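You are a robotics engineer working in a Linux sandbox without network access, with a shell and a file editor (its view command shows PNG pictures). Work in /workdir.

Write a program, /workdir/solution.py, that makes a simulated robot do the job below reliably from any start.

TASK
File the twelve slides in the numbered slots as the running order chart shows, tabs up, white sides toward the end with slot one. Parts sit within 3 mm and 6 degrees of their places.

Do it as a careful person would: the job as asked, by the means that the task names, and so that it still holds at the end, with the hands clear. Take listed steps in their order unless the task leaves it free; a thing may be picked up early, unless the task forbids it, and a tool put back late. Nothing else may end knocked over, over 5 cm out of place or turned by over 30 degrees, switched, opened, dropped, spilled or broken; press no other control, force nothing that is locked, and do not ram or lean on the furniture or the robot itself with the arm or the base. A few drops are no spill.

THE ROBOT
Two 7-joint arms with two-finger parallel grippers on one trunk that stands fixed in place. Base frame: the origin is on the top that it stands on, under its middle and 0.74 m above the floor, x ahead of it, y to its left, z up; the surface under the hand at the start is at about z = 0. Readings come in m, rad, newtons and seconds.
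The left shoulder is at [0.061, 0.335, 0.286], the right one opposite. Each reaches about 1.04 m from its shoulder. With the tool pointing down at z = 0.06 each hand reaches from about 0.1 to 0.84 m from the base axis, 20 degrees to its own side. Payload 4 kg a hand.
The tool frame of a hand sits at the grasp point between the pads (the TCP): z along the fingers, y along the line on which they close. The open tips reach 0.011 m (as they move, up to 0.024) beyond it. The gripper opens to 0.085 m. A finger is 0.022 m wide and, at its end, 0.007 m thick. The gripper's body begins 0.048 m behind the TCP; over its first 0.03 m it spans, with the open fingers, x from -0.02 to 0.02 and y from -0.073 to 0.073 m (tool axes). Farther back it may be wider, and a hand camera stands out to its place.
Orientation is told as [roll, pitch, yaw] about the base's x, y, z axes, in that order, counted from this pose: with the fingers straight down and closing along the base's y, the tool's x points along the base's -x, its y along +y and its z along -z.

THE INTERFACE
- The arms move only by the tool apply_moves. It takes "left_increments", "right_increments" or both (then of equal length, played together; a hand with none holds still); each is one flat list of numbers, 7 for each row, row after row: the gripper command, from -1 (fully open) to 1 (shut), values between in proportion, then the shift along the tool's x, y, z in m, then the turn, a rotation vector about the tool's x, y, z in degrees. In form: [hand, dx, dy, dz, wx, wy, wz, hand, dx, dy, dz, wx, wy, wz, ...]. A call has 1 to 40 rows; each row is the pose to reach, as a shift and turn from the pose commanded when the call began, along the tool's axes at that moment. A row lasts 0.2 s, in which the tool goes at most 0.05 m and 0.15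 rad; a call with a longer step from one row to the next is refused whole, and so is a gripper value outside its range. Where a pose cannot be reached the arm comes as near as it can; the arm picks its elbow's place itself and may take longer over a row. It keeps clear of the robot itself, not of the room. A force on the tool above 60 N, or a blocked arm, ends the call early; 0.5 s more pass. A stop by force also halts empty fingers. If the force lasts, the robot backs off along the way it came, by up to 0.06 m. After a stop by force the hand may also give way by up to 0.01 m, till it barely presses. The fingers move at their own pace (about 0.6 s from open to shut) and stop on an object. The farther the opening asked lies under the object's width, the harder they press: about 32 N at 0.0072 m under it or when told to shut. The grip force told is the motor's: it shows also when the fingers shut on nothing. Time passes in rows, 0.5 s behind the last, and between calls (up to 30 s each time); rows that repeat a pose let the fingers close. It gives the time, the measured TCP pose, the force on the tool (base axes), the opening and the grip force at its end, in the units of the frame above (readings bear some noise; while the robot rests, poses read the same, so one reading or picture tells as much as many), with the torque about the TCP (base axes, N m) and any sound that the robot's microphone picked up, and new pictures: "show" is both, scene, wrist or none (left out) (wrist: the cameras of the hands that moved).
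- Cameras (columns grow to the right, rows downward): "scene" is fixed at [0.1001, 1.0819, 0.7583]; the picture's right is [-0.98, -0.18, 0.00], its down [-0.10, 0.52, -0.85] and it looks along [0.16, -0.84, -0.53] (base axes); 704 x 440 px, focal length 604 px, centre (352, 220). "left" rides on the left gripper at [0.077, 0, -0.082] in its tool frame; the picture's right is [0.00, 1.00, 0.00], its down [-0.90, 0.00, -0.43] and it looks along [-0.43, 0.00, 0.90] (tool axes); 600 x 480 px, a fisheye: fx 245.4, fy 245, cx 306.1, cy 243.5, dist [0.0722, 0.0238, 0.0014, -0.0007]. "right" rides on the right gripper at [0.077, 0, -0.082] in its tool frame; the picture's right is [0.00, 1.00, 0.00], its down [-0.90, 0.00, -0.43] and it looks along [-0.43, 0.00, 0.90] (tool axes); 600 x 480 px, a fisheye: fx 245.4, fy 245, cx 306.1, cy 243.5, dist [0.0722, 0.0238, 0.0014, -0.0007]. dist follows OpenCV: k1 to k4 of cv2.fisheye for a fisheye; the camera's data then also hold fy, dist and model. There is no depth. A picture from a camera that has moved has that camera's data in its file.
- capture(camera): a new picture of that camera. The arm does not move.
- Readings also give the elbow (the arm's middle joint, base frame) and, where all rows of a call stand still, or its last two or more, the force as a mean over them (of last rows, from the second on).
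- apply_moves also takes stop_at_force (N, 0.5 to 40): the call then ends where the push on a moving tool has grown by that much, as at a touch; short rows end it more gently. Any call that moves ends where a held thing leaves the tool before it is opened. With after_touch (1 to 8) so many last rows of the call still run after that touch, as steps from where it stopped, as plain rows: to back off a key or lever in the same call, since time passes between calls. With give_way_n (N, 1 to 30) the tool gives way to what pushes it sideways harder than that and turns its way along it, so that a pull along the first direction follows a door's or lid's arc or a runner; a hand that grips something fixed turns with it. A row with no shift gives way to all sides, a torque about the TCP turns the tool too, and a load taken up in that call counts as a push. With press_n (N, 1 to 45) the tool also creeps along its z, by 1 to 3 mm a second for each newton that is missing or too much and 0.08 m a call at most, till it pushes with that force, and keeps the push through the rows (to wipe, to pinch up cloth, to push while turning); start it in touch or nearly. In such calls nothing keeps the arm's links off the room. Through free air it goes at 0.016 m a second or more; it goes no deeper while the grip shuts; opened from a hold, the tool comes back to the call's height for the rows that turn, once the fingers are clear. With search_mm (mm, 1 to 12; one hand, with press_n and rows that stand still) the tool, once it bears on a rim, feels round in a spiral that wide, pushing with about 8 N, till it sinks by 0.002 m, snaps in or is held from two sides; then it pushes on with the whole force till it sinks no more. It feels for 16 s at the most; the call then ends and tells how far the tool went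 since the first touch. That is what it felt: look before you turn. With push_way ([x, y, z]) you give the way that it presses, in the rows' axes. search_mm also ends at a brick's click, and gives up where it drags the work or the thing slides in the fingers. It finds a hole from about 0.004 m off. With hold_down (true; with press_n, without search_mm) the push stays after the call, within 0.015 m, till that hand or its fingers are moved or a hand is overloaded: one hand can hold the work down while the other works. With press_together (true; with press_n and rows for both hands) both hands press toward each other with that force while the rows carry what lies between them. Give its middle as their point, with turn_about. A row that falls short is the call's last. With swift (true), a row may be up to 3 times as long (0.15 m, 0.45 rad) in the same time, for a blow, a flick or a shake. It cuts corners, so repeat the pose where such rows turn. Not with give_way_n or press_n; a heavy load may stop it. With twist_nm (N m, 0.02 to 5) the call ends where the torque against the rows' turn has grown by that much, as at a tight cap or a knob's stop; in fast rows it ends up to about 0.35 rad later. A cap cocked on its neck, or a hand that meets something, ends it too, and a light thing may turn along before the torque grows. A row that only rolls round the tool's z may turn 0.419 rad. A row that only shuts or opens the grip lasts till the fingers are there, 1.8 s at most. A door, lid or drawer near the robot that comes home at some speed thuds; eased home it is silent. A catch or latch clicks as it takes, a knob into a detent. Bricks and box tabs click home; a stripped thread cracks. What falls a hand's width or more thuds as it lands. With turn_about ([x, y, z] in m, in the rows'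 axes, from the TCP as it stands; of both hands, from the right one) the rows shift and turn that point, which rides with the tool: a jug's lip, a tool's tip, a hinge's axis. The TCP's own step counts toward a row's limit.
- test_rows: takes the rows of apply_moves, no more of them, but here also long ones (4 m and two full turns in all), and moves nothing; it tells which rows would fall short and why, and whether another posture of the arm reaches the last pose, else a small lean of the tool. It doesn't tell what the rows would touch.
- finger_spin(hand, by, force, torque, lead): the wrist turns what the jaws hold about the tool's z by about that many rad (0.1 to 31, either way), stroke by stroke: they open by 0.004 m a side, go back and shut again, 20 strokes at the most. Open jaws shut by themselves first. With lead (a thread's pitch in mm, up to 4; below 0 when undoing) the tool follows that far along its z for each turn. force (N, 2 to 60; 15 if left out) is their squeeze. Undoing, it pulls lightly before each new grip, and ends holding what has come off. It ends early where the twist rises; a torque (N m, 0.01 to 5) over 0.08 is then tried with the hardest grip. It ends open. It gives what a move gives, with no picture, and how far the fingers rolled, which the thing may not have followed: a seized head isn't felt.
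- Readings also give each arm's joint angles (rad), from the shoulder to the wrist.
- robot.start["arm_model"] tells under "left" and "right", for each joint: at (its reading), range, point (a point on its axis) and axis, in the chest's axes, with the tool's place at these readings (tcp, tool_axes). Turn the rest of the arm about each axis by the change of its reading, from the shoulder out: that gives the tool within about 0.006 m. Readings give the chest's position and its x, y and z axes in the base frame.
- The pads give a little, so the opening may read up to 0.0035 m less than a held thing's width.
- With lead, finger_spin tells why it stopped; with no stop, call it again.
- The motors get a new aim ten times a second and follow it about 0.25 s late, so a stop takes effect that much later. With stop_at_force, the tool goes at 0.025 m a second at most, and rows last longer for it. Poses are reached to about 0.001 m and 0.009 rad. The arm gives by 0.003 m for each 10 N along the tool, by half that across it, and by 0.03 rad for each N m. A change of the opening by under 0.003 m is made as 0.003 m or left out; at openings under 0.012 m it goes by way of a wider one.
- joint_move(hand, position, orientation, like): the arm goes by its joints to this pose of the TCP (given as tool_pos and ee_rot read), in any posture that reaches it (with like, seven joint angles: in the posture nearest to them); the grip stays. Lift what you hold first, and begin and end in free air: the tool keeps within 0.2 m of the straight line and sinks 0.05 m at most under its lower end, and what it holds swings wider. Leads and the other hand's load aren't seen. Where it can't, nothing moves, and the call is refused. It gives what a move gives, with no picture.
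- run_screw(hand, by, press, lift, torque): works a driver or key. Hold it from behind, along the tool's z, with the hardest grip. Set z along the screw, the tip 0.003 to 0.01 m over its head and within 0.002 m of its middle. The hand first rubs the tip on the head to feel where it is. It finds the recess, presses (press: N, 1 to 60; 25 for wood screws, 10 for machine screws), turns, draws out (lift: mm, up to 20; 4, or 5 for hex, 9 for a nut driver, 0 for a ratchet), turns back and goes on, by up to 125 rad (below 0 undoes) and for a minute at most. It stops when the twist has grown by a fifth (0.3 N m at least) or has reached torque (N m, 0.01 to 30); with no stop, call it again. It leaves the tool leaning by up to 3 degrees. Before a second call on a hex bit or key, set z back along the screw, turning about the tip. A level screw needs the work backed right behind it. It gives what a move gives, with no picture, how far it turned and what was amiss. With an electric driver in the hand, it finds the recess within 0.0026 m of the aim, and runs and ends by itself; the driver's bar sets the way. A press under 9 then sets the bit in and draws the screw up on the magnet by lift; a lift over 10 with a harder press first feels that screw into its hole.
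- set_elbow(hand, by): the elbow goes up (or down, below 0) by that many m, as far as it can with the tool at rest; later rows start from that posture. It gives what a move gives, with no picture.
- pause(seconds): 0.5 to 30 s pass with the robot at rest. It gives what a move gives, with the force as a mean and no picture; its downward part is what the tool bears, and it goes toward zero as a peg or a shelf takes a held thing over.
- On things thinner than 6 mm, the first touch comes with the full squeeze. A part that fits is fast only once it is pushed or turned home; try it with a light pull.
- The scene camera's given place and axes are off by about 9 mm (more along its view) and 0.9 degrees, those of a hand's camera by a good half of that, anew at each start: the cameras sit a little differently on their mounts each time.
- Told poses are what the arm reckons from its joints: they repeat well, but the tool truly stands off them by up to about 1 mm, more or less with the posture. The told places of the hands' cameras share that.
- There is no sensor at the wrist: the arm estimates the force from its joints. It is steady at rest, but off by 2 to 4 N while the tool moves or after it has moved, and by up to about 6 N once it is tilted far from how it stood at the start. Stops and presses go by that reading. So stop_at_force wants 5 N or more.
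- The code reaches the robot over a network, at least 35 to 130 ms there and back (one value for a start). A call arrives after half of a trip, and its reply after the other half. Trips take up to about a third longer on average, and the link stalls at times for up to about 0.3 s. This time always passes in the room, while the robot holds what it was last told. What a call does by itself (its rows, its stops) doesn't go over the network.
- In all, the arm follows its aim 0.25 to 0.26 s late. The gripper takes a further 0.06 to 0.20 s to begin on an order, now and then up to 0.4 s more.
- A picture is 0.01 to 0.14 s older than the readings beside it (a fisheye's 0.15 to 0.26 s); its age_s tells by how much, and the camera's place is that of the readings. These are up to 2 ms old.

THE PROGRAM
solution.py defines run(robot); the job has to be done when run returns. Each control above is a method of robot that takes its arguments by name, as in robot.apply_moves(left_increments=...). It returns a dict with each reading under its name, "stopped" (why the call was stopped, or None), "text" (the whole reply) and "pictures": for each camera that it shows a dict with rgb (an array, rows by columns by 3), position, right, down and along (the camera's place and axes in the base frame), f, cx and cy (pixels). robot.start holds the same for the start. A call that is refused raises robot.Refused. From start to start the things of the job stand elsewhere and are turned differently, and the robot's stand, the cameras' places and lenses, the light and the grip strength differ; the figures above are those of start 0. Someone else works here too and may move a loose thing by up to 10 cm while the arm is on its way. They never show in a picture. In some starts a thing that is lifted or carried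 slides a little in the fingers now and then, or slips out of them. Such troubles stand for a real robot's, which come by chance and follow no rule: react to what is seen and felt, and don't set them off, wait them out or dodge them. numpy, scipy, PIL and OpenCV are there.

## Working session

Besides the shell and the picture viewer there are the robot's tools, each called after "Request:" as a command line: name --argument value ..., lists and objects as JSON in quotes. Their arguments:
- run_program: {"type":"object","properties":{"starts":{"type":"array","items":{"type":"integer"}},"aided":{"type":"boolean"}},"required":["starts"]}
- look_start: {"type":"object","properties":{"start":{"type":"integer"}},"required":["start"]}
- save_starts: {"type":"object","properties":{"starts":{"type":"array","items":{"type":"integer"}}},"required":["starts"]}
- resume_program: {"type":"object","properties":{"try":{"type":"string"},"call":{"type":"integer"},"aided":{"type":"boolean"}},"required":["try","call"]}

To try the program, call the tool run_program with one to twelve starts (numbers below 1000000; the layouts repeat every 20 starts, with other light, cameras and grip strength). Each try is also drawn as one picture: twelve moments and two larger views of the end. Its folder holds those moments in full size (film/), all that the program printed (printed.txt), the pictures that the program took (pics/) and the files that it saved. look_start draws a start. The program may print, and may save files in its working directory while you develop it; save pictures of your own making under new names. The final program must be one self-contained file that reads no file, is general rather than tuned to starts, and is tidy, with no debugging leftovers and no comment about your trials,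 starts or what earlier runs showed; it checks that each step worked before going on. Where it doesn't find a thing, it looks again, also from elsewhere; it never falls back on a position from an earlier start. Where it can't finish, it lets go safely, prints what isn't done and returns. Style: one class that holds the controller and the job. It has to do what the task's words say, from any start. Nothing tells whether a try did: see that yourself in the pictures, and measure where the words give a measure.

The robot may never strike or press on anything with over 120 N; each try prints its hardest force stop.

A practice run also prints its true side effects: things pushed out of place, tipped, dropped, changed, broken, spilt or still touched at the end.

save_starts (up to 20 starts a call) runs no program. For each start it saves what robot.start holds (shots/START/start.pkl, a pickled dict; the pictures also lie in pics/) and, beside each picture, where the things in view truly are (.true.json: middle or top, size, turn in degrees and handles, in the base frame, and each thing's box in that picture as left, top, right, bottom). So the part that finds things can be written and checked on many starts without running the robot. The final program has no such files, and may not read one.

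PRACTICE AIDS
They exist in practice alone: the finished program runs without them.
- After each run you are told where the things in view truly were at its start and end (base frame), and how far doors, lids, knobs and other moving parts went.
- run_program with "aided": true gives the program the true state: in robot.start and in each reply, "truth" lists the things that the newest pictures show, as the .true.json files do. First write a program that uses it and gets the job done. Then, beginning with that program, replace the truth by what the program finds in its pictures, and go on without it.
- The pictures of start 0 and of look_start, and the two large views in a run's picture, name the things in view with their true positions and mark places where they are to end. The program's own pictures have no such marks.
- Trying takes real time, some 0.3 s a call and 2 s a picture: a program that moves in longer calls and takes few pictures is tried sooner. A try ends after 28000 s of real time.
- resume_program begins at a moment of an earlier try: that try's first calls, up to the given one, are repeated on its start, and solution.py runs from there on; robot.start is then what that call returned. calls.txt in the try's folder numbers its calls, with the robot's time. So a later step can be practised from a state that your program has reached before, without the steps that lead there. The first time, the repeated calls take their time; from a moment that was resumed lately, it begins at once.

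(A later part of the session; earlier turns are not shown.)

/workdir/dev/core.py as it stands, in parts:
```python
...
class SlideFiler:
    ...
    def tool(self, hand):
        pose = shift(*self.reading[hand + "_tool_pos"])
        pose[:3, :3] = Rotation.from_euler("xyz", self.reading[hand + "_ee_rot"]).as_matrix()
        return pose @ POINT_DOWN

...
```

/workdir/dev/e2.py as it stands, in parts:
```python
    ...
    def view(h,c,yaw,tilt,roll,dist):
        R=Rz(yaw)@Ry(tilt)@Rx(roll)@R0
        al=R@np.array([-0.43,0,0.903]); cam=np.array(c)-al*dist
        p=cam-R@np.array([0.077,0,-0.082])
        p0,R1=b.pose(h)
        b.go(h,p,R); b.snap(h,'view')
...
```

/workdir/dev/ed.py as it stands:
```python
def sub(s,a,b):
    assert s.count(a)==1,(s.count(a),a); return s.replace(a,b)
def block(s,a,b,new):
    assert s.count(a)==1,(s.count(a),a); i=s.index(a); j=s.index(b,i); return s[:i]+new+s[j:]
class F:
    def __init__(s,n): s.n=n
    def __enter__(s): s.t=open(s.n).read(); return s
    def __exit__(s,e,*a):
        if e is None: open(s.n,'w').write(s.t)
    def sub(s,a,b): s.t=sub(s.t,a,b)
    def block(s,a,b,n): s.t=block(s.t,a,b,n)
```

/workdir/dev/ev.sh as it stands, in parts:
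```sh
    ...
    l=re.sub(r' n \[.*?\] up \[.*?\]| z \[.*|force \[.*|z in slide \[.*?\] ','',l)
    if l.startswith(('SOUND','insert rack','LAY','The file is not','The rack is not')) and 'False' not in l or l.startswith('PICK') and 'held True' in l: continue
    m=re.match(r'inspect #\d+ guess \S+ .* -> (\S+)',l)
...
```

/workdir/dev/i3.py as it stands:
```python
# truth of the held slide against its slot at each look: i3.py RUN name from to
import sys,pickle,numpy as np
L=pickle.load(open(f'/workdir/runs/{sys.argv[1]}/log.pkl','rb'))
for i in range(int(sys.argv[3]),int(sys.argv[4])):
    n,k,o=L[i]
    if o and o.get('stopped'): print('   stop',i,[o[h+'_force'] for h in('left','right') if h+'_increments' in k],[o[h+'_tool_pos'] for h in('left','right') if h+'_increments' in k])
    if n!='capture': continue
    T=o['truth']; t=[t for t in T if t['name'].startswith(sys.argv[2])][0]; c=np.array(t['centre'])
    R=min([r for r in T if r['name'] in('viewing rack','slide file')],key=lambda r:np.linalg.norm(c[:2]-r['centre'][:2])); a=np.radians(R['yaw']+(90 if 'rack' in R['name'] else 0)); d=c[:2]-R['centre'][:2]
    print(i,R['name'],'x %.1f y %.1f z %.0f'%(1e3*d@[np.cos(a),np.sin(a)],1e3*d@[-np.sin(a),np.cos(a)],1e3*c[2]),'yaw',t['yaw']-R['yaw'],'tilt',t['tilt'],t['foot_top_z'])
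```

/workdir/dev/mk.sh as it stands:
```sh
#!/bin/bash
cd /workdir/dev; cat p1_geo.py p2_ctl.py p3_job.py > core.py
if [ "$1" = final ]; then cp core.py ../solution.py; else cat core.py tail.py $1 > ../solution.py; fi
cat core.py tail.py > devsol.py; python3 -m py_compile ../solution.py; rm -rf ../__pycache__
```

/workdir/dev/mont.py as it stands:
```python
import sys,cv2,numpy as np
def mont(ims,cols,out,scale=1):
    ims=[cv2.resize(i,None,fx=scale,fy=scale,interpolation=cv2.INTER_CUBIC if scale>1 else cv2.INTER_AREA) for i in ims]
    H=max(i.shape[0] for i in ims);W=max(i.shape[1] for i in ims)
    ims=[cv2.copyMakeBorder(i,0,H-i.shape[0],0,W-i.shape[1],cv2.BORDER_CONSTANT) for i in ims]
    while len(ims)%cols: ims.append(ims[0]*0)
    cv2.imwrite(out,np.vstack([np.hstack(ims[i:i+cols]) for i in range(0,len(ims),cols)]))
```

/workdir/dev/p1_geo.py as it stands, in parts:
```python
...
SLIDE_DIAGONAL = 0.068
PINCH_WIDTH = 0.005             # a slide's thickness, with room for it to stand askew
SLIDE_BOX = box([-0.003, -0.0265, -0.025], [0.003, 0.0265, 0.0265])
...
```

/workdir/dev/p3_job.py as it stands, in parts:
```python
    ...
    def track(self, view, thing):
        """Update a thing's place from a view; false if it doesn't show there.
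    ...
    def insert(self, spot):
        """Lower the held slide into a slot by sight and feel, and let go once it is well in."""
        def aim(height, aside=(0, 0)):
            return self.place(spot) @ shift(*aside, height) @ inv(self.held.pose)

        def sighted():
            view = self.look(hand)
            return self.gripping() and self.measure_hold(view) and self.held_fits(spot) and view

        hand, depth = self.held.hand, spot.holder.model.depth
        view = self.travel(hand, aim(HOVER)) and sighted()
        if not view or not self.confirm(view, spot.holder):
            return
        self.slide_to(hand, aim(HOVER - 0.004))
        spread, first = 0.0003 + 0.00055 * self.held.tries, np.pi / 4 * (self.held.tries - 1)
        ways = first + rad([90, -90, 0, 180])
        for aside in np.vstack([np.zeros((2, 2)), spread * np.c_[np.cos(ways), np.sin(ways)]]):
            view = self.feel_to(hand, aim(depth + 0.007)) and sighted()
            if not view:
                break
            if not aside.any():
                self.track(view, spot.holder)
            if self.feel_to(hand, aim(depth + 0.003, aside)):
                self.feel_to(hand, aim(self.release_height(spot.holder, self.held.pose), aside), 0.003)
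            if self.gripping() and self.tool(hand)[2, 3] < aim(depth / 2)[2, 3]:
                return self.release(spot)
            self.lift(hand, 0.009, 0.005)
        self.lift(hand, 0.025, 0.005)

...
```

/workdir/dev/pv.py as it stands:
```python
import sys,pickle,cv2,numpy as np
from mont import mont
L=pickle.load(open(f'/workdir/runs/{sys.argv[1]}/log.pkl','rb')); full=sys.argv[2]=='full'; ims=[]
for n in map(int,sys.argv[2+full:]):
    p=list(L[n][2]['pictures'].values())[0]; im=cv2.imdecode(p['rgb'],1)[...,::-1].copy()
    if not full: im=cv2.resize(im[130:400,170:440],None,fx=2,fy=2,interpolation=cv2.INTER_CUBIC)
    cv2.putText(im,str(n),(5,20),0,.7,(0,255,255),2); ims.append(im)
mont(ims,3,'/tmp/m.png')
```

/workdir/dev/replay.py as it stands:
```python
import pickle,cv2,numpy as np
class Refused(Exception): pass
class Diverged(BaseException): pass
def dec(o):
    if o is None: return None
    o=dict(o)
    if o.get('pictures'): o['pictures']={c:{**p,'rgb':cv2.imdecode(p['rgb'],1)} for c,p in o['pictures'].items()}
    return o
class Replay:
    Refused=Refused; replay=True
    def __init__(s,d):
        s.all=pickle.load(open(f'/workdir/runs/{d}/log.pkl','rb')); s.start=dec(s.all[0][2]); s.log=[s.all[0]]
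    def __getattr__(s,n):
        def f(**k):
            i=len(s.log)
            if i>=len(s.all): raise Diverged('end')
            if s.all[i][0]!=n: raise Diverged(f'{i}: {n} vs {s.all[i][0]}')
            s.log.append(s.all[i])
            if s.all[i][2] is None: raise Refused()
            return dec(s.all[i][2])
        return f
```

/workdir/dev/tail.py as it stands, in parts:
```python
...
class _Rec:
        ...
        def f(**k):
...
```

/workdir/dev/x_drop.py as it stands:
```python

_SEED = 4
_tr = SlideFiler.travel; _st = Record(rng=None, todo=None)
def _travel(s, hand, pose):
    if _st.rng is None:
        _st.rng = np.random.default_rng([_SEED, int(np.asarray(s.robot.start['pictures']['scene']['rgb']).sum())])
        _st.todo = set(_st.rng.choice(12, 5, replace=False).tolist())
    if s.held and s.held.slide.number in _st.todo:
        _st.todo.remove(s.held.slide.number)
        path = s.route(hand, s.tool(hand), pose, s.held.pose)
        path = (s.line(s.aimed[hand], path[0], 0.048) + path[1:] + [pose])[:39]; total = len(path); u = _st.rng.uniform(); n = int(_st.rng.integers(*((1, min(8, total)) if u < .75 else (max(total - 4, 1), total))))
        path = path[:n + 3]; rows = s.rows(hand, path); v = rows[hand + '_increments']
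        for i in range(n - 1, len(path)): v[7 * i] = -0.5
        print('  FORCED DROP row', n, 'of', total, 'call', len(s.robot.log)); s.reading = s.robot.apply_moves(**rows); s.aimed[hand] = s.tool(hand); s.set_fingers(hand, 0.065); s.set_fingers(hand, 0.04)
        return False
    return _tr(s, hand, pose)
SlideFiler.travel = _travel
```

```bash
cd /workdir/dev; export OMP_NUM_THREADS=1 OPENBLAS_NUM_THREADS=1; sed -i 's/^PINCH_WIDTH = 0.005 /PINCH_WIDTH = 0.006 /' p1_geo.py; ls -la ../runs/*/log.pkl | awk '{print $5,$9}' | tail -32; grep -n "FOUND" ../runs/01[4-9]*/printed.txt ../runs/021*/printed.txt | grep -v "0.002\] yaw" | sed 's/.*runs\///; s/printed.txt:[0-9]*://; s/ n \[.*true/ true/; s/cpu.*//' | cut -c1-150
```

```text
31583824 ../runs/013_start26/log.pkl
10890174 ../runs/013_start28/log.pkl
38281559 ../runs/014_start0/log.pkl
35114101 ../runs/015_start1/log.pkl
20597873 ../runs/015_start2/log.pkl
9830392 ../runs/015_start8/log.pkl
39760827 ../runs/016_start28/log.pkl
15799892 ../runs/016_start41/log.pkl
32737821 ../runs/016_start42/log.pkl
33467324 ../runs/016_start43/log.pkl
28048173 ../runs/016_start44/log.pkl
37363140 ../runs/016_start46/log.pkl
29839835 ../runs/016_start47/log.pkl
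28603431 ../runs/016_start49/log.pkl
33164467 ../runs/016_start50/log.pkl
26443673 ../runs/017_start55/log.pkl
29271184 ../runs/019_start61/log.pkl
67301420 ../runs/019_start63/log.pkl
55182726 ../runs/019_start66/log.pkl
78179370 ../runs/019_start67/log.pkl
51959794 ../runs/019_start69/log.pkl
43305241 ../runs/019_start74/log.pkl
37737767 ../runs/020_start70/log.pkl
33463969 ../runs/020_start71/log.pkl
35880440 ../runs/020_start72/log.pkl
12481071 ../runs/021_start80/log.pkl
89142280 ../runs/021_start82/log.pkl
53540920 ../runs/021_start84/log.pkl
61974900 ../runs/021_start85/log.pkl
61913025 ../runs/021_start88/log.pkl
51811931 ../runs/021_start97/log.pkl
14227910 ../runs/022_start80/log.pkl
015_start1/  FOUND call 157 [0.2697 0.1941 0.0245] true [0.27, 0.195, 0.025] yaw -66.0 tilt 90 z [0.0, 0.05] 
015_start1/  FOUND call 338 [0.3254 0.0832 0.0473] true [0.325, 0.084, 0.048] yaw -81.0 tilt 44 z [0.014, 0.082] 
015_start2/  FOUND call 180 [0.3643 0.3277 0.0181] true [0.365, 0.328, 0.018] yaw -103.0 tilt 90 z [0.016, 0.019] 
016_start41/  FOUND call 122 [0.3001 0.075  0.0217] true [0.274, -0.201, 0.031] yaw -87.0 tilt 3 z [0.006, 0.056] 
016_start45/  FOUND call 134 [0.2058 0.2975 0.0296] true [0.207, 0.298, 0.031] yaw -101.0 tilt 0 z [0.006, 0.056] 
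016_start45/  FOUND call 345 [0.2042 0.3019 0.0349] true [0.205, 0.302, 0.036] yaw -99.0 tilt 17 z [0.005, 0.067] 
017_start41/  FOUND call 224 [0.2897 0.3493 0.0333] true [0.29, 0.35, 0.034] yaw 41.0 tilt 97 z [0.016, 0.052] 
017_start41/  FOUND call 246 [0.2488 0.3355 0.0336] true [0.249, 0.336, 0.033] yaw 36.0 tilt 90 z [0.016, 0.05] 
017_start41/  FOUND call 268 [0.2491 0.3355 0.0331] true [0.249, 0.336, 0.033] yaw 36.0 tilt 90 z [0.016, 0.05] 
017_start41/  FOUND call 293 [0.2524 0.3383 0.0328] true [0.252, 0.339, 0.033] yaw 33.0 tilt 90 z [0.016, 0.051] 
017_start41/  FOUND call 316 [0.2549 0.3406 0.0326] true [0.255, 0.341, 0.034] yaw 32.0 tilt 90 z [0.016, 0.051] 
017_start41/  FOUND call 338 [0.2548 0.3405 0.0333] true [0.255, 0.341, 0.033] yaw 32.0 tilt 90 z [0.016, 0.051] 
017_start41/  FOUND call 359 [0.2552 0.3405 0.033 ] true [0.255, 0.341, 0.033] yaw 32.0 tilt 90 z [0.016, 0.051] 
017_start41/  FOUND call 379 [0.2551 0.3407 0.0329] true [0.255, 0.341, 0.033] yaw 32.0 tilt 90 z [0.016, 0.051] 
017_start41/  FOUND call 399 [0.2548 0.3404 0.0332] true [0.255, 0.341, 0.033] yaw 32.0 tilt 90 z [0.016, 0.051] 
017_start41/  FOUND call 423 [0.2571 0.3421 0.0338] true [0.257, 0.343, 0.034] yaw 32.0 tilt 90 z [0.016, 0.051] 
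017_start41/  FOUND call 444 [0.2571 0.3423 0.0333] true [0.257, 0.343, 0.033] yaw 32.0 tilt 90 z [0.016, 0.051] 
017_start41/  FOUND call 466 [0.2571 0.3424 0.0332] true [0.257, 0.343, 0.033] yaw 32.0 tilt 90 z [0.016, 0.051] 
017_start41/  FOUND call 488 [0.2574 0.3427 0.033 ] true [0.257, 0.343, 0.033] yaw 32.0 tilt 90 z [0.016, 0.051] 
017_start41/  FOUND call 507 [0.258  0.3432 0.0335] true [0.258, 0.344, 0.033] yaw 32.0 tilt 90 z [0.016, 0.051] 
017_start41/  FOUND call 586 [0.258  0.3436 0.0314] true [0.258, 0.344, 0.033] yaw 31.0 tilt 90 z [0.016, 0.051] 
017_start41/  FOUND call 606 [0.2578 0.3437 0.0322] true [0.258, 0.344, 0.033] yaw 31.0 tilt 90 z [0.016, 0.05] 
017_start41/  FOUND call 627 [0.2579 0.3432 0.0329] true [0.258, 0.344, 0.033] yaw 31.0 tilt 90 z [0.016, 0.05] 
017_start41/  FOUND call 663 [0.2584 0.3439 0.0325] true [0.258, 0.344, 0.033] yaw 31.0 tilt 90 z [0.016, 0.05] 
017_start41/  FOUND call 743 [0.2599 0.3448 0.0331] true [0.26, 0.345, 0.033] yaw 31.0 tilt 90 z [0.016, 0.051] 
017_start41/  FOUND call 821 [0.2602 0.3452 0.0328] true [0.26, 0.345, 0.033] yaw 31.0 tilt 90 z [0.016, 0.051] 
017_start41/  FOUND call 843 [0.2607 0.3453 0.0339] true [0.26, 0.346, 0.033] yaw 31.0 tilt 90 z [0.016, 0.051] 
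017_start41/  FOUND call 865 [0.2607 0.3451 0.0331] true [0.26, 0.346, 0.033] yaw 31.0 tilt 90 z [0.016, 0.051] 
017_start52/  FOUND call 121 [ 0.3779 -0.3149  0.0409] true [0.377, -0.314, 0.042] yaw 91.0 tilt 90 z [0.04, 0.043] 
017_start52/  FOUND call 343 [ 0.3833 -0.0188  0.0473] true [0.383, -0.018, 0.048] yaw -56.0 tilt 38 z [0.013, 0.083] 
017_start52/  FOUND call 437 [ 0.4447 -0.2113  0.059 ] true [0.444, -0.211, 0.06] yaw -114.0 tilt 16 z [0.029, 0.09] 
017_start52/  FOUND call 509 [0.3437 0.0598 0.025 ] true [0.344, 0.059, 0.025] yaw 44.0 tilt 90 z [0.0, 0.05] 
017_start53/  FOUND call 294 [ 0.3397 -0.2734  0.0547] true [0.341, -0.274, 0.055] yaw -118.0 tilt 8 z [0.03, 0.08] 
017_start54/  FOUND call 448 [ 0.2471 -0.003   0.0248] true [0.246, -0.003, 0.025] yaw -165.0 tilt 90 z [0.0, 0.05] 
017_start55/  FOUND call 205 [0.4417 0.0616 0.0481] true [0.256, 0.021, 0.047] yaw 48.0 tilt 52 z [0.014, 0.08] 
017_start56/  FOUND call 172 [0.2608 0.0015 0.0311] true [0.26, 0.002, 0.031] yaw -91.0 tilt 0 z [0.006, 0.056] 
017_start56/  FOUND call 347 [2.964e-01 1.000e-04 2.950e-02] true [0.297, 0.001, 0.031] yaw -91.0 tilt 0 z [0.006, 0.056] 
017_start56/  FOUND call 382 [0.3065 0.002  0.0303] true [0.305, 0.001, 0.031] yaw -91.0 tilt 0 z [0.006, 0.056] 
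019_start61/  FOUND call 135 [0.3199 0.0821 0.0294] true [0.321, 0.082, 0.031] yaw -67.0 tilt 0 z [0.006, 0.056] 
019_start63/  FOUND call 73 [ 0.3282 -0.4516  0.0338] true [0.329, -0.451, 0.033] yaw -161.0 tilt 90 z [0.016, 0.05] 
019_start63/  FOUND call 222 [ 0.4165 -0.0391  0.0468] true [0.417, -0.039, 0.047] yaw 158.0 tilt 48 z [0.012, 0.082] 
019_start63/  FOUND call 558 [ 0.414  -0.0956  0.0483] true [0.414, -0.095, 0.048] yaw -177.0 tilt 38 z [0.013, 0.083] 
019_start63/  FOUND call 661 [ 0.2855 -0.4197  0.0172] true [0.287, -0.42, 0.018] yaw -41.0 tilt 90 z [0.016, 0.019] 
019_start66/  FOUND call 72 [ 0.2627 -0.2401  0.011 ] true [0.262, -0.24, 0.011] yaw -176.0 tilt 90 z [0.0, 0.022] 
019_start66/  FOUND call 171 [ 0.2995 -0.2067  0.0183] true [0.299, -0.207, 0.018] yaw -86.0 tilt 90 z [0.016, 0.019] 
019_start66/  FOUND call 298 [0.3444 0.3384 0.0103] true [0.344, 0.338, 0.01] yaw -96.0 tilt 111 z [0.0, 0.021] 
019_start66/  FOUND call 401 [ 0.3532 -0.1362  0.0543] true [0.353, -0.136, 0.055] yaw -86.0 tilt 1 z [0.03, 0.08] 
019_start67/  FOUND call 100 [0.2258 0.0344 0.0484] true [0.226, 0.034, 0.049] yaw -65.0 tilt 33 z [0.015, 0.084] 
019_start67/  FOUND call 161 [0.2417 0.2332 0.0295] true [0.242, 0.233, 0.031] yaw -79.0 tilt 1 z [0.006, 0.056] 
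019_start67/  FOUND call 281 [0.2259 0.359  0.0399] true [0.228, 0.358, 0.041] yaw 106.0 tilt 180 z [0.016, 0.066] 
019_start67/  FOUND call 894 [0.2326 0.2307 0.017 ] true [0.233, 0.231, 0.018] yaw 100.0 tilt 90 z [0.016, 0.019] 
019_start69/  FOUND call 122 [ 0.343  -0.241   0.0107] true [0.343, -0.241, 0.01] yaw -145.0 tilt 99 z [0.0, 0.02] 
019_start69/  FOUND call 391 [ 0.4034 -0.2385  0.0351] true [0.404, -0.239, 0.035] yaw -94.0 tilt 137 z [0.016, 0.054] 
019_start74/  FOUND call 92 [ 0.3038 -0.0441  0.0306] true [0.305, -0.044, 0.031] yaw -81.0 tilt 8 z [0.006, 0.056] 
019_start74/  FOUND call 208 [0.1524 0.46   0.0091] true [0.152, 0.46, 0.01] yaw -152.0 tilt 90 z [0.0, 0.019] 
019_start74/  FOUND call 375 [0.2327 0.4078 0.0181] true [0.233, 0.407, 0.018] yaw -61.0 tilt 90 z [0.016, 0.019] 
019_start74/  FOUND call 399 [0.2327 0.4067 0.0171] true [0.234, 0.407, 0.018] yaw -61.0 tilt 90 z [0.016, 0.019] 
019_start74/  FOUND call 421 [0.2009 0.3906 0.0155] true [0.202, 0.39, 0.012] yaw -62.0 tilt 64 z [0.0, 0.024] 
019_start74/  FOUND call 443 [0.2006 0.3906 0.0127] true [0.202, 0.39, 0.012] yaw -62.0 tilt 64 z [0.0, 0.024] 
019_start74/  FOUND call 470 [0.1991 0.3857 0.0114] true [0.2, 0.385, 0.011] yaw -60.0 tilt 67 z [0.0, 0.022] 
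019_start74/  FOUND call 491 [0.1979 0.3781 0.0111] true [0.198, 0.378, 0.01] yaw -60.0 tilt 70 z [0.0, 0.02] 
021_start80/  FOUND call 101 [0.2288 0.3234 0.0339] true [0.229, 0.324, 0.037] yaw -156.0 tilt 90 z [0.016, 0.057] 
021_start82/  FOUND call 262 [0.2215 0.225  0.0297] true [0.222, 0.225, 0.031] yaw -68.0 tilt 0 z [0.006, 0.056] 
021_start84/  FOUND call 173 [0.1467 0.0507 0.0308] true [0.147, 0.051, 0.031] yaw -130.0 tilt 0 z [0.006, 0.056] 
021_start84/  FOUND call 535 [0.3227 0.1067 0.0255] true [0.323, 0.107, 0.025] yaw 143.0 tilt 90 z [0.0, 0.05] 
021_start85/  FOUND call 266 [0.3418 0.0836 0.0294] true [0.342, 0.085, 0.031] yaw 29.0 tilt 0 z [0.006, 0.056] 
021_start85/  FOUND call 429 [ 0.1563 -0.2181  0.0406] true [0.157, -0.218, 0.041] yaw -64.0 tilt 0 z [0.016, 0.066] 
021_start88/  FOUND call 241 [0.0504 0.1352 0.0464] true [0.051, 0.135, 0.047] yaw -56.0 tilt 58 z [0.018, 0.075] 
021_start88/  FOUND call 641 [0.2342 0.147  0.0106] true [0.234, 0.147, 0.011] yaw -103.0 tilt 112 z [0.0, 0.021] 
021_start97/  FOUND call 212 [ 0.4155 -0.0312  0.0402] true [0.416, -0.032, 0.039] yaw -150.0 tilt 95 z [0.031, 0.046] 
021_start97/  FOUND call 279 [0.3979 0.0184 0.0306] true [0.399, 0.017, 0.031] yaw -118.0 tilt 1 z [0.006, 0.056] 
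021_start97/  FOUND call 313 [0.2532 0.2076 0.0371] true [0.254, 0.207, 0.037] yaw -93.0 tilt 70 z [0.005, 0.069] 
021_start97/  FOUND call 427 [ 0.3583 -0.2201  0.0319] true [0.359, -0.22, 0.031] yaw -72.0 tilt 8 z [0.006, 0.056] 
```

```bash
cd /workdir/dev; export OMP_NUM_THREADS=1 OPENBLAS_NUM_THREADS=1; (python3 rs.py 021_start88 241 > /tmp/a1 2>&1 &  python3 rs.py 021_start97 313 > /tmp/a2 2>&1; wait); cat /tmp/a1 /tmp/a2;  python3 rs.py 021_start88 241; ./mk.sh x_res.py
```

```text
Diverged('252: apply_moves vs test_rows')
resume 021_start88 call 224 slide 5
Diverged('325: apply_moves vs test_rows')
resume 021_start97 call 293 slide 9
resume 021_start88 call 224 slide 5
```

Request:
resume_program --try "021_start88" --call 224 --aided true

```text
start 88: the program ran to its end; ended at 646 s after 117 calls; force stops 0; side effects: none; picture: runs/023_start88/film.png
truly, at the start (base frame, m): slide file middle [0.064, 0.151, 0.019], turned 81.0 degrees; lightning slide middle [0.13, -0.119, 0.031], turned -82.0 degrees; rainbow slide middle [0.277, 0.157, 0.031], turned -110.0 degrees; sunset slide middle [0.194, -0.11, 0.055], turned -82.0 degrees; moon slide middle [0.365, 0.213, 0.055], turned -110.0 degrees; lighthouse slide middle [0.332, 0.311, 0.031], turned -110.0 degrees; mountain slide middle [0.182, -0.029, 0.055], turned -82.0 degrees; oak slide middle [0.337, 0.135, 0.055], turned -110.0 degrees; sailboat slide middle [0.205, -0.191, 0.055], turned -82.0 degrees; dunes slide middle [0.304, 0.234, 0.031], turned -110.0 degrees; barn slide middle [0.118, -0.038, 0.031], turned -82.0 degrees; bridge slide middle [0.392, 0.29, 0.055], turned -110.0 degrees; sunflower slide middle [0.142, -0.2, 0.031], turned -82.0 degrees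; viewing rack middle [0.335, 0.223, 0.02], turned -110.0 degrees; running order chart middle [0.564, 0.074, 0.133], turned -94.0 degrees; viewing rack middle [0.162, -0.114, 0.02], turned -82.0 degrees
truly, at the end (base frame, m): slide file middle [0.064, 0.151, 0.019], turned 81.0 degrees; lightning slide middle [0.043, 0.086, 0.031], turned -9.0 degrees; rainbow slide middle [0.044, 0.094, 0.031], turned -9.0 degrees; sunset slide middle [0.045, 0.104, 0.031], turned -9.0 degrees; moon slide middle [0.047, 0.112, 0.031], turned -9.0 degrees; lighthouse slide middle [0.049, 0.121, 0.031], turned -9.0 degrees; mountain slide middle [0.182, -0.029, 0.055], turned -82.0 degrees; oak slide middle [0.337, 0.135, 0.055], turned -110.0 degrees; sailboat slide middle [0.205, -0.191, 0.055], turned -82.0 degrees; dunes slide middle [0.305, 0.234, 0.031], turned -110.0 degrees; barn slide middle [0.118, -0.038, 0.031], turned -82.0 degrees; bridge slide middle [0.393, 0.29, 0.055], turned -110.0 degrees; sunflower slide middle [0.142, -0.2, 0.031], turned -82.0 degrees; viewing rack middle [0.162, -0.115, 0.02], turned -82.0 degrees; viewing rack middle [0.335, 0.223, 0.02], turned -110.0 degrees
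```

```bash
cd /workdir/dev; export OMP_NUM_THREADS=1 OPENBLAS_NUM_THREADS=1; grep -v "fit #" ../runs/023_start88/printed.txt | cut -c1-200; python3 rs.py 021_start97 313; ./mk.sh x_res.py
```

```text
   test: (row 31: the arm would meet the robot's body; short by 0.018 m and 0.14 rad; another posture of the 
   inspect #6 guess 1.55 [0.05  0.135 0.046] -> 1.67 [0.05  0.135 0.047]
  FOUND call 17 [0.0502 0.1351 0.0469] n [ 0.29  0.73 -0.62] up [0.83 0.13 0.54] true [0.051, 0.135, 0.047] yaw -56.0 tilt 58 z [0.018, 0.075] cpu 25
  PICK call 18 right tool tilt 33 z in slide [ 0.71 -0.71  0.  ] held True force [0.6, 0.7, -1.5] gap 0.0499
  LAY call 23 True [0.18  0.12  0.002] [0.87 0.5  0.  ] cpu 1
   inspect #30 guess 1.63 [0.179 0.123 0.003] -> 1.85 [0.179 0.123 0.002]
  FOUND call 40 [0.1793 0.1233 0.0021] n [ 0.02  0.01 -1.  ] up [0.86 0.51 0.03] true [0.18, 0.123, 0.002] yaw -60.0 tilt 90 z [0.0, 0.003] cpu 16
  PICK call 42 left tool tilt 35 z in slide [ 0.82  0.   -0.57] held True force [1.6, -1.0, -3.3] gap 0.0499
  insert rack 2  call 48
   hold #49 ok 1 sh 0.92 best 0.80 d [-0.5  0.6 -0.2] [-0.3  0.7 -0.2]
   hold #52 ok 1 sh 0.96 best 0.80 d [0.6 0.1 0.1] [-0.   0.1  0.1]
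   [54] stop: stopped in row 4 (left hand): the force on the tool changed by as much as was asked; the commanded pose now li
   hold #57 ok 1 sh 0.93 best 0.80 d [ 0.2  0.1 -0.3] [ 0.1 -0.1  0.1]
   [59] stop: stopped in row 4 (left hand): the force on the tool changed by as much as was asked; the commanded pose now li
   hold #62 ok 1 sh 0.93 best 0.80 d [-0.5 -0.4 -0. ] [-0.1  0.4 -0. ]
   [64] stop: stopped in row 4 (left hand): the force on the tool changed by as much as was asked; the commanded pose now li
   hold #67 ok 1 sh 0.83 best 0.80 d [-0.2  0.3 -0.4] [-0.1  0.1 -0.1]
   [69] stop: stopped in row 4 (left hand): the force on the tool changed by as much as was asked; the commanded pose now li
   hold #72 ok 1 sh 0.85 best 0.80 d [0.5 0.  0.4] [ 0. -0.  0.]
   [74] stop: stopped in row 4 (left hand): the force on the tool changed by as much as was asked; the commanded pose now li
   hold #77 ok 1 sh 0.86 best 0.80 d [-0.8  0.1 -0. ] [0.1 0.2 0.1]
   [79] stop: stopped in row 4 (left hand): the force on the tool changed by as much as was asked; the commanded pose now li
  insert rack 2  call 83
   hold #84 ok 1 sh 0.94 best 0.80 d [ 0.2 -0.3 -0.1] [-0.1  0.3 -0.2]
   hold #87 ok 1 sh 0.93 best 0.80 d [-0.1  0.2  0.4] [-0.1 -0.1  0.2]
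   seat #93 0.91 lean 0
SLIDE 5 call 96 right dark lean -10 t 615
   seat #97 0.93 lean 4
   hold #105 ok 1 sh 0.96 best 0.94 d [-0.1 -0.7 -0.4] [ 0.1 -0.5  0. ]
  insert file 5  call 107
   hold #108 ok 1 sh 0.94 best 0.92 d [0.3 0.5 0.2] [ 0.2 -0.7 -0. ]
   hold #111 ok 1 sh 0.89 best 0.93 d [-0.3 -0.2 -0.3] [-0.3 -0.1 -0.1]
   seat #117 0.90 lean 0
FILED
                                                                                                                                                                                                        
resume 021_start97 call 293 slide 9
```

Request:
resume_program --try "021_start97" --call 293 --aided true

```text
start 97: the program ran to its end; ended at 786 s after 119 calls; force stops 0; side effects: none; picture: runs/024_start97/film.png
truly, at the start (base frame, m): slide file middle [0.397, 0.005, 0.019], turned -28.0 degrees; lightning slide middle [0.387, -0.297, 0.031], turned -72.0 degrees; rainbow slide middle [0.266, 0.137, 0.031], turned -78.0 degrees; sunset slide middle [0.448, -0.277, 0.055], turned -72.0 degrees; moon slide middle [0.311, 0.231, 0.055], turned -78.0 degrees; lighthouse slide middle [0.232, 0.298, 0.031], turned -78.0 degrees; mountain slide middle [0.422, -0.199, 0.055], turned -72.0 degrees; oak slide middle [0.328, 0.151, 0.055], turned -78.0 degrees; sailboat slide middle [0.473, -0.355, 0.055], turned -72.0 degrees; dunes slide middle [0.249, 0.218, 0.031], turned -78.0 degrees; barn slide middle [0.362, -0.219, 0.031], turned -72.0 degrees; bridge slide middle [0.294, 0.311, 0.055], turned -78.0 degrees; sunflower slide middle [0.413, -0.375, 0.031], turned -72.0 degrees; viewing rack middle [0.418, -0.287, 0.02], turned -72.0 degrees; pen pot middle [0.69, -0.5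, 0.049], turned -90.0 degrees; running order chart middle [0.657, 0.014, 0.133], turned -97.0 degrees
truly, at the end (base frame, m): slide file middle [0.397, 0.005, 0.019], turned -28.0 degrees; lightning slide middle [0.343, 0.047, 0.031], turned -118.0 degrees; rainbow slide middle [0.35, 0.043, 0.031], turned -118.0 degrees; sunset slide middle [0.358, 0.038, 0.031], turned -118.0 degrees; moon slide middle [0.366, 0.034, 0.031], turned -118.0 degrees; lighthouse slide middle [0.374, 0.03, 0.031], turned -118.0 degrees; mountain slide middle [0.382, 0.026, 0.031], turned -118.0 degrees; oak slide middle [0.39, 0.021, 0.031], turned -118.0 degrees; sailboat slide middle [0.398, 0.018, 0.031], turned -118.0 degrees; dunes slide middle [0.406, 0.013, 0.031], turned -118.0 degrees; barn slide middle [0.362, -0.219, 0.031], turned -72.0 degrees; bridge slide middle [0.294, 0.311, 0.055], turned -78.0 degrees; sunflower slide middle [0.413, -0.375, 0.031], turned -72.0 degrees; running order chart middle [0.657, 0.014, 0.133], turned -97.0 degrees; viewing rack middle [0.28, 0.224, 0.02], turned -78.0 degrees; viewing rack middle [0.417, -0.287, 0.02], turned -72.0 degrees
```

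```bash
cd /workdir/dev; grep -v "fit #" ../runs/024_start97/printed.txt | cut -c1-200
```

```text
   inspect #4 guess 1.00 [ 0.451 -0.004  0.056] -> 0.88 [ 0.464 -0.02   0.023]
   inspect #21 guess 1.40 [0.253 0.207 0.038] -> 1.69 [0.253 0.207 0.038]
  FOUND call 31 [0.2529 0.2075 0.0379] n [ 0.97  0.21 -0.11] up [ 0.23 -0.91  0.34] true [0.254, 0.207, 0.037] yaw -93.0 tilt 70 z [0.005, 0.069] cpu 45
  PICK call 33 right tool tilt 21 z in slide [-0. -1.  0.] held True force [-0.9, 0.0, -0.7] gap 0.0499
  LAY call 39 True [0.18  0.16  0.002] [-0. -1.  0.] cpu 3
   inspect #46 guess 1.71 [0.173 0.159 0.002] -> 1.72 [0.174 0.159 0.003]
  FOUND call 56 [0.1736 0.1594 0.0029] n [ 0.01 -0.06  1.  ] up [ 0.01 -1.   -0.06] true [0.174, 0.16, 0.002] yaw 1.0 tilt 90 z [0.0, 0.003] cpu 19
  PICK call 57 right tool tilt 0 z in slide [-1.  0. -0.] held True force [-2.5, -0.4, -0.1] gap 0.0499
  LAY call 62 True [0.18  0.16  0.002] [-1.  0.  0.] cpu 3
   inspect #69 guess 1.70 [0.18  0.16  0.006] -> 1.79 [0.18  0.16  0.003]
  FOUND call 79 [0.1796 0.1599 0.0032] n [-0.04 -0.01  1.  ] up [-1.    0.   -0.04] true [0.18, 0.161, 0.002] yaw -90.0 tilt 90 z [0.0, 0.003] cpu 18
  PICK call 80 right tool tilt 35 z in slide [-0.82  0.   -0.57] held True force [-0.4, 1.2, -1.2] gap 0.0499
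  insert rack 1  call 86
   hold #87 ok 1 sh 0.82 best 0.93 d [ 1.2  0.1 -0.2] [-0.   0.8 -0. ]
   hold #90 ok 1 sh 0.94 best 0.59 d [-0.4 -0.3 -0.1] [-0.   0.7  0.1]
   seat #96 0.73 lean -3
SLIDE 9 call 98 right dark lean 0 t 758
   seat #99 0.81 lean 3
   hold #107 ok 1 sh 1.00 best 0.91 d [0.1 0.2 0.3] [-0.1 -0.4 -0.1]
  insert file 9  call 109
   hold #110 ok 1 sh 0.98 best 0.94 d [ 0.7 -0.2  0.2] [ 0.2 -0.2 -0.2]
   hold #113 ok 1 sh 0.96 best 0.94 d [-0.2 -0.1 -0.7] [-0.2  0.1  0.2]
   seat #119 0.89 lean 0
FILED
                                                                                                                                                                                                        
```

```bash
cd /workdir/dev; grep -A28 "insert rack" ../runs/023_start88/printed.txt | grep "fit #\|insert" | cut -c1-100;  grep -A22 "insert rack" ../runs/022_start80/printed.txt | grep "fit #\|insert" | cut -c1-100; python3 i3.py 023_start88 lighthouse 48 94; python3 i3.py 022_start80 rainbow 103 139; python3 pv.py 023_start88 49 52 57 77 84 87
```

```text
  insert rack 2  call 48
   fit #49 rack pin 1.00 sh 1.00 n 100 d [-0.2 -0.3 -0.4] [-0.2  0.1  0. ]
   fit #52 rack pin 0.91 sh 0.93 n 60 d [-1.  -0.  -0.4] [-0.1  0.1  0.2]
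   fit #57 rack pin 0.91 sh 0.92 n 60 d [-1.1 -0.2 -0.6] [-0.1  0.   0.1]
  insert rack 2  call 83
   fit #84 rack pin 0.99 sh 0.99 n 96 d [ 1.8 -0.1  0.7] [-0.1  0.1 -0. ]
   fit #87 rack pin 0.89 sh 0.92 n 62 d [-1.  -0.1  0.6] [-0.1  0.1  0.1]
   fit #93 rack pin 1.00 sh 1.00 n 88 d [ 0.9  0.2 -0.6] [-0.1 -0.  -0.1]
   fit #97 rack pin 1.00 sh 1.00 n 42 d [0.4 0.6 0.6] [-0.   0.1 -0.3]
  insert file 5  call 107
   fit #108 file pin 0.97 sh 0.99 n 133 d [ 0.1 -0.5  0.6] [-0.2  0.  -0.1]
   fit #111 file pin 0.94 sh 0.98 n 123 d [-0.1  0.2 -0.6] [-0.2 -0.1  0.1]
   fit #117 file pin 1.00 sh 1.00 n 145 d [ 0.2  0.1 -0. ] [-0.2 -0.  -0. ]
  insert rack 1 flipped call 103
   fit #104 rack pin 1.00 sh 1.00 n 99 d [-0.5  1.  -0.1] [ 0.3  0.  -0.1]
   fit #107 rack pin 1.00 sh 1.00 n 64 d [-0.6 -0.1 -0.1] [ 0.2  0.1 -0.2]
   fit #112 rack pin 1.00 sh 1.00 n 64 d [-0.4  0.1  0.1] [ 0.2  0.1 -0.1]
   fit #138 rack pin 1.00 sh 1.00 n 98 d [0.5 0.3 0.2] [0.1 0.  0. ]
   fit #141 rack pin 1.00 sh 1.00 n 92 d [ 1.2  0.1 -0.7] [-0.   0.  -0.1]
  insert file 2  call 150
49 viewing rack x -32.4 y -0.5 z 91 yaw 0.0 tilt 0 [0.066, 0.116]
52 viewing rack x -32.5 y -1.5 z 48 yaw 0.0 tilt 1 [0.023, 0.073]
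   stop 54 [[0.2, 2.4, 1.0]] [[0.1067, -0.1236, 0.0565]]
57 viewing rack x -33.5 y -1.3 z 47 yaw 1.0 tilt 1 [0.022, 0.072]
   stop 59 [[-0.4, 2.4, 2.5]] [[0.1053, -0.1234, 0.0564]]
62 viewing rack x -35.5 y -1.1 z 47 yaw 0.0 tilt 1 [0.022, 0.072]
   stop 64 [[1.1, 2.2, 1.9]] [[0.1057, -0.1226, 0.0565]]
67 viewing rack x -35.5 y -1.1 z 48 yaw 0.0 tilt 1 [0.022, 0.073]
   stop 69 [[0.7, 3.2, 1.8]] [[0.1058, -0.1247, 0.0562]]
72 viewing rack x -34.5 y -1.2 z 48 yaw 0.0 tilt 1 [0.022, 0.073]
   stop 74 [[-0.7, 3.0, 1.6]] [[0.1063, -0.1238, 0.056]]
77 viewing rack x -35.5 y -1.1 z 48 yaw 1.0 tilt 1 [0.023, 0.073]
   stop 79 [[-0.5, 3.7, 1.4]] [[0.1052, -0.1236, 0.0564]]
84 viewing rack x -34.5 y -1.2 z 90 yaw 0.0 tilt 1 [0.065, 0.115]
87 viewing rack x -32.5 y -1.5 z 49 yaw 1.0 tilt 2 [0.023, 0.074]
93 viewing rack x -31.1 y 1.3 z 31 yaw 0.0 tilt 3 [0.006, 0.056]
104 viewing rack x -30.5 y -83.7 z 91 yaw 180.0 tilt 2 [0.065, 0.116]
107 viewing rack x -31.1 y -81.6 z 49 yaw 179.0 tilt 1 [0.024, 0.074]
   stop 109 [[-0.9, 0.9, 3.2]] [[0.2191, 0.2068, 0.0605]]
112 viewing rack x -33.3 y -82.2 z 48 yaw 179.0 tilt 1 [0.023, 0.074]
   stop 114 [[0.3, -0.1, 3.6]] [[0.218, 0.207, 0.0605]]
117 viewing rack x -33.3 y -82.2 z 49 yaw 180.0 tilt 0 [0.024, 0.074]
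   stop 119 [[-1.3, 1.5, 3.1]] [[0.218, 0.2057, 0.0607]]
122 viewing rack x -33.5 y -83.1 z 49 yaw 180.0 tilt 1 [0.024, 0.075]
   stop 124 [[-0.8, 0.8, 2.8]] [[0.2178, 0.2077, 0.0604]]
127 viewing rack x -33.5 y -83.1 z 49 yaw 180.0 tilt 1 [0.024, 0.074]
   stop 129 [[-1.4, -0.6, 2.6]] [[0.2175, 0.2064, 0.0604]]
132 viewing rack x -33.3 y -82.2 z 49 yaw 180.0 tilt 1 [0.024, 0.074]
138 viewing rack x -32.1 y -81.4 z 31 yaw 180.0 tilt 0 [0.006, 0.056]
```

View /tmp/m.png

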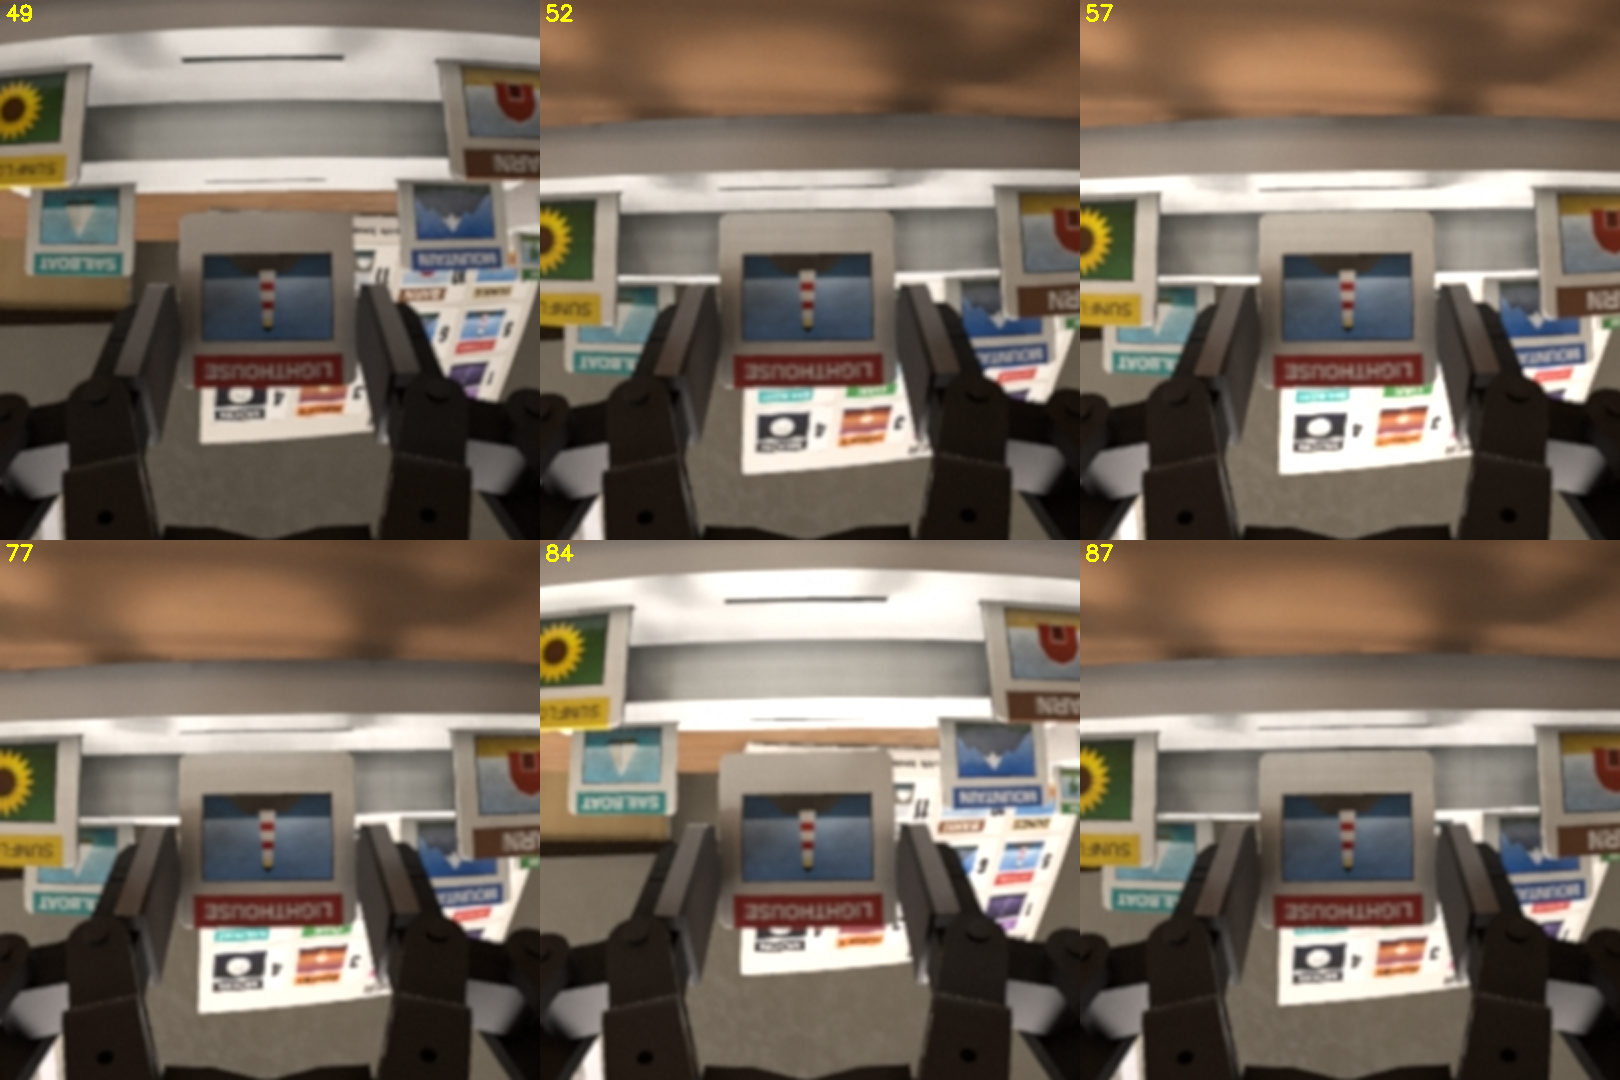

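```bash
cd /workdir/dev; export OMP_NUM_THREADS=1 OPENBLAS_NUM_THREADS=1; cat > e_.py <<'P'
from ed import F
with F('p3_job.py') as f:
    f.sub('''            if not aside.any():
                self.track(view, spot.holder)
''','''            if not aside.any() and view.tool[2, 2] < -0.85:     # a leaning hand sees the holder edge on from here
                self.track(view, spot.holder)
''')
P
python3 e_.py; sed -i 's/^_SEED = 4/_SEED = 5/' x_drop.py; sed -i "s/l.startswith('PICK') and 'held True' in l/l.startswith('PICK') and 'held True' in l/" ev.sh; ./mk.sh x_drop.py; cat ok.py
```

```text
# judge aided runs by the last truth of each slide: ok.py PREFIX
import sys,glob,pickle,numpy as np
ORDER='lightning rainbow sunset moon lighthouse mountain oak sailboat dunes barn bridge sunflower'.split()
for d in sorted(glob.glob(f'/workdir/runs/{sys.argv[1]}*')):
    L=pickle.load(open(d+'/log.pkl','rb')); T={}
    for n,k,o in L:
        for t in (o or {}).get('truth') or []: T[t['name']]=t
    f=T['slide file']; a=np.radians(f['yaw']); u=np.array([np.cos(a),np.sin(a)]); w=np.array([-u[1],u[0]]); bad=[]
    for k,n in enumerate(ORDER):
        t=T[n+' slide']; p=np.array(t['centre'][:2])-f['centre'][:2]; e=np.r_[p@u-(k-7.5)*.009,p@w-.0103,t['centre'][2]-.031]
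        if abs(e).max()>.0025 or abs((t['yaw']-f['yaw']+270)%360-180)>4 or t['tilt']>5: bad.append((k+1,(e*1000).round().tolist(),t['tilt']))
    print(d.split('/')[-1],'OK' if not bad else bad[:4])
```

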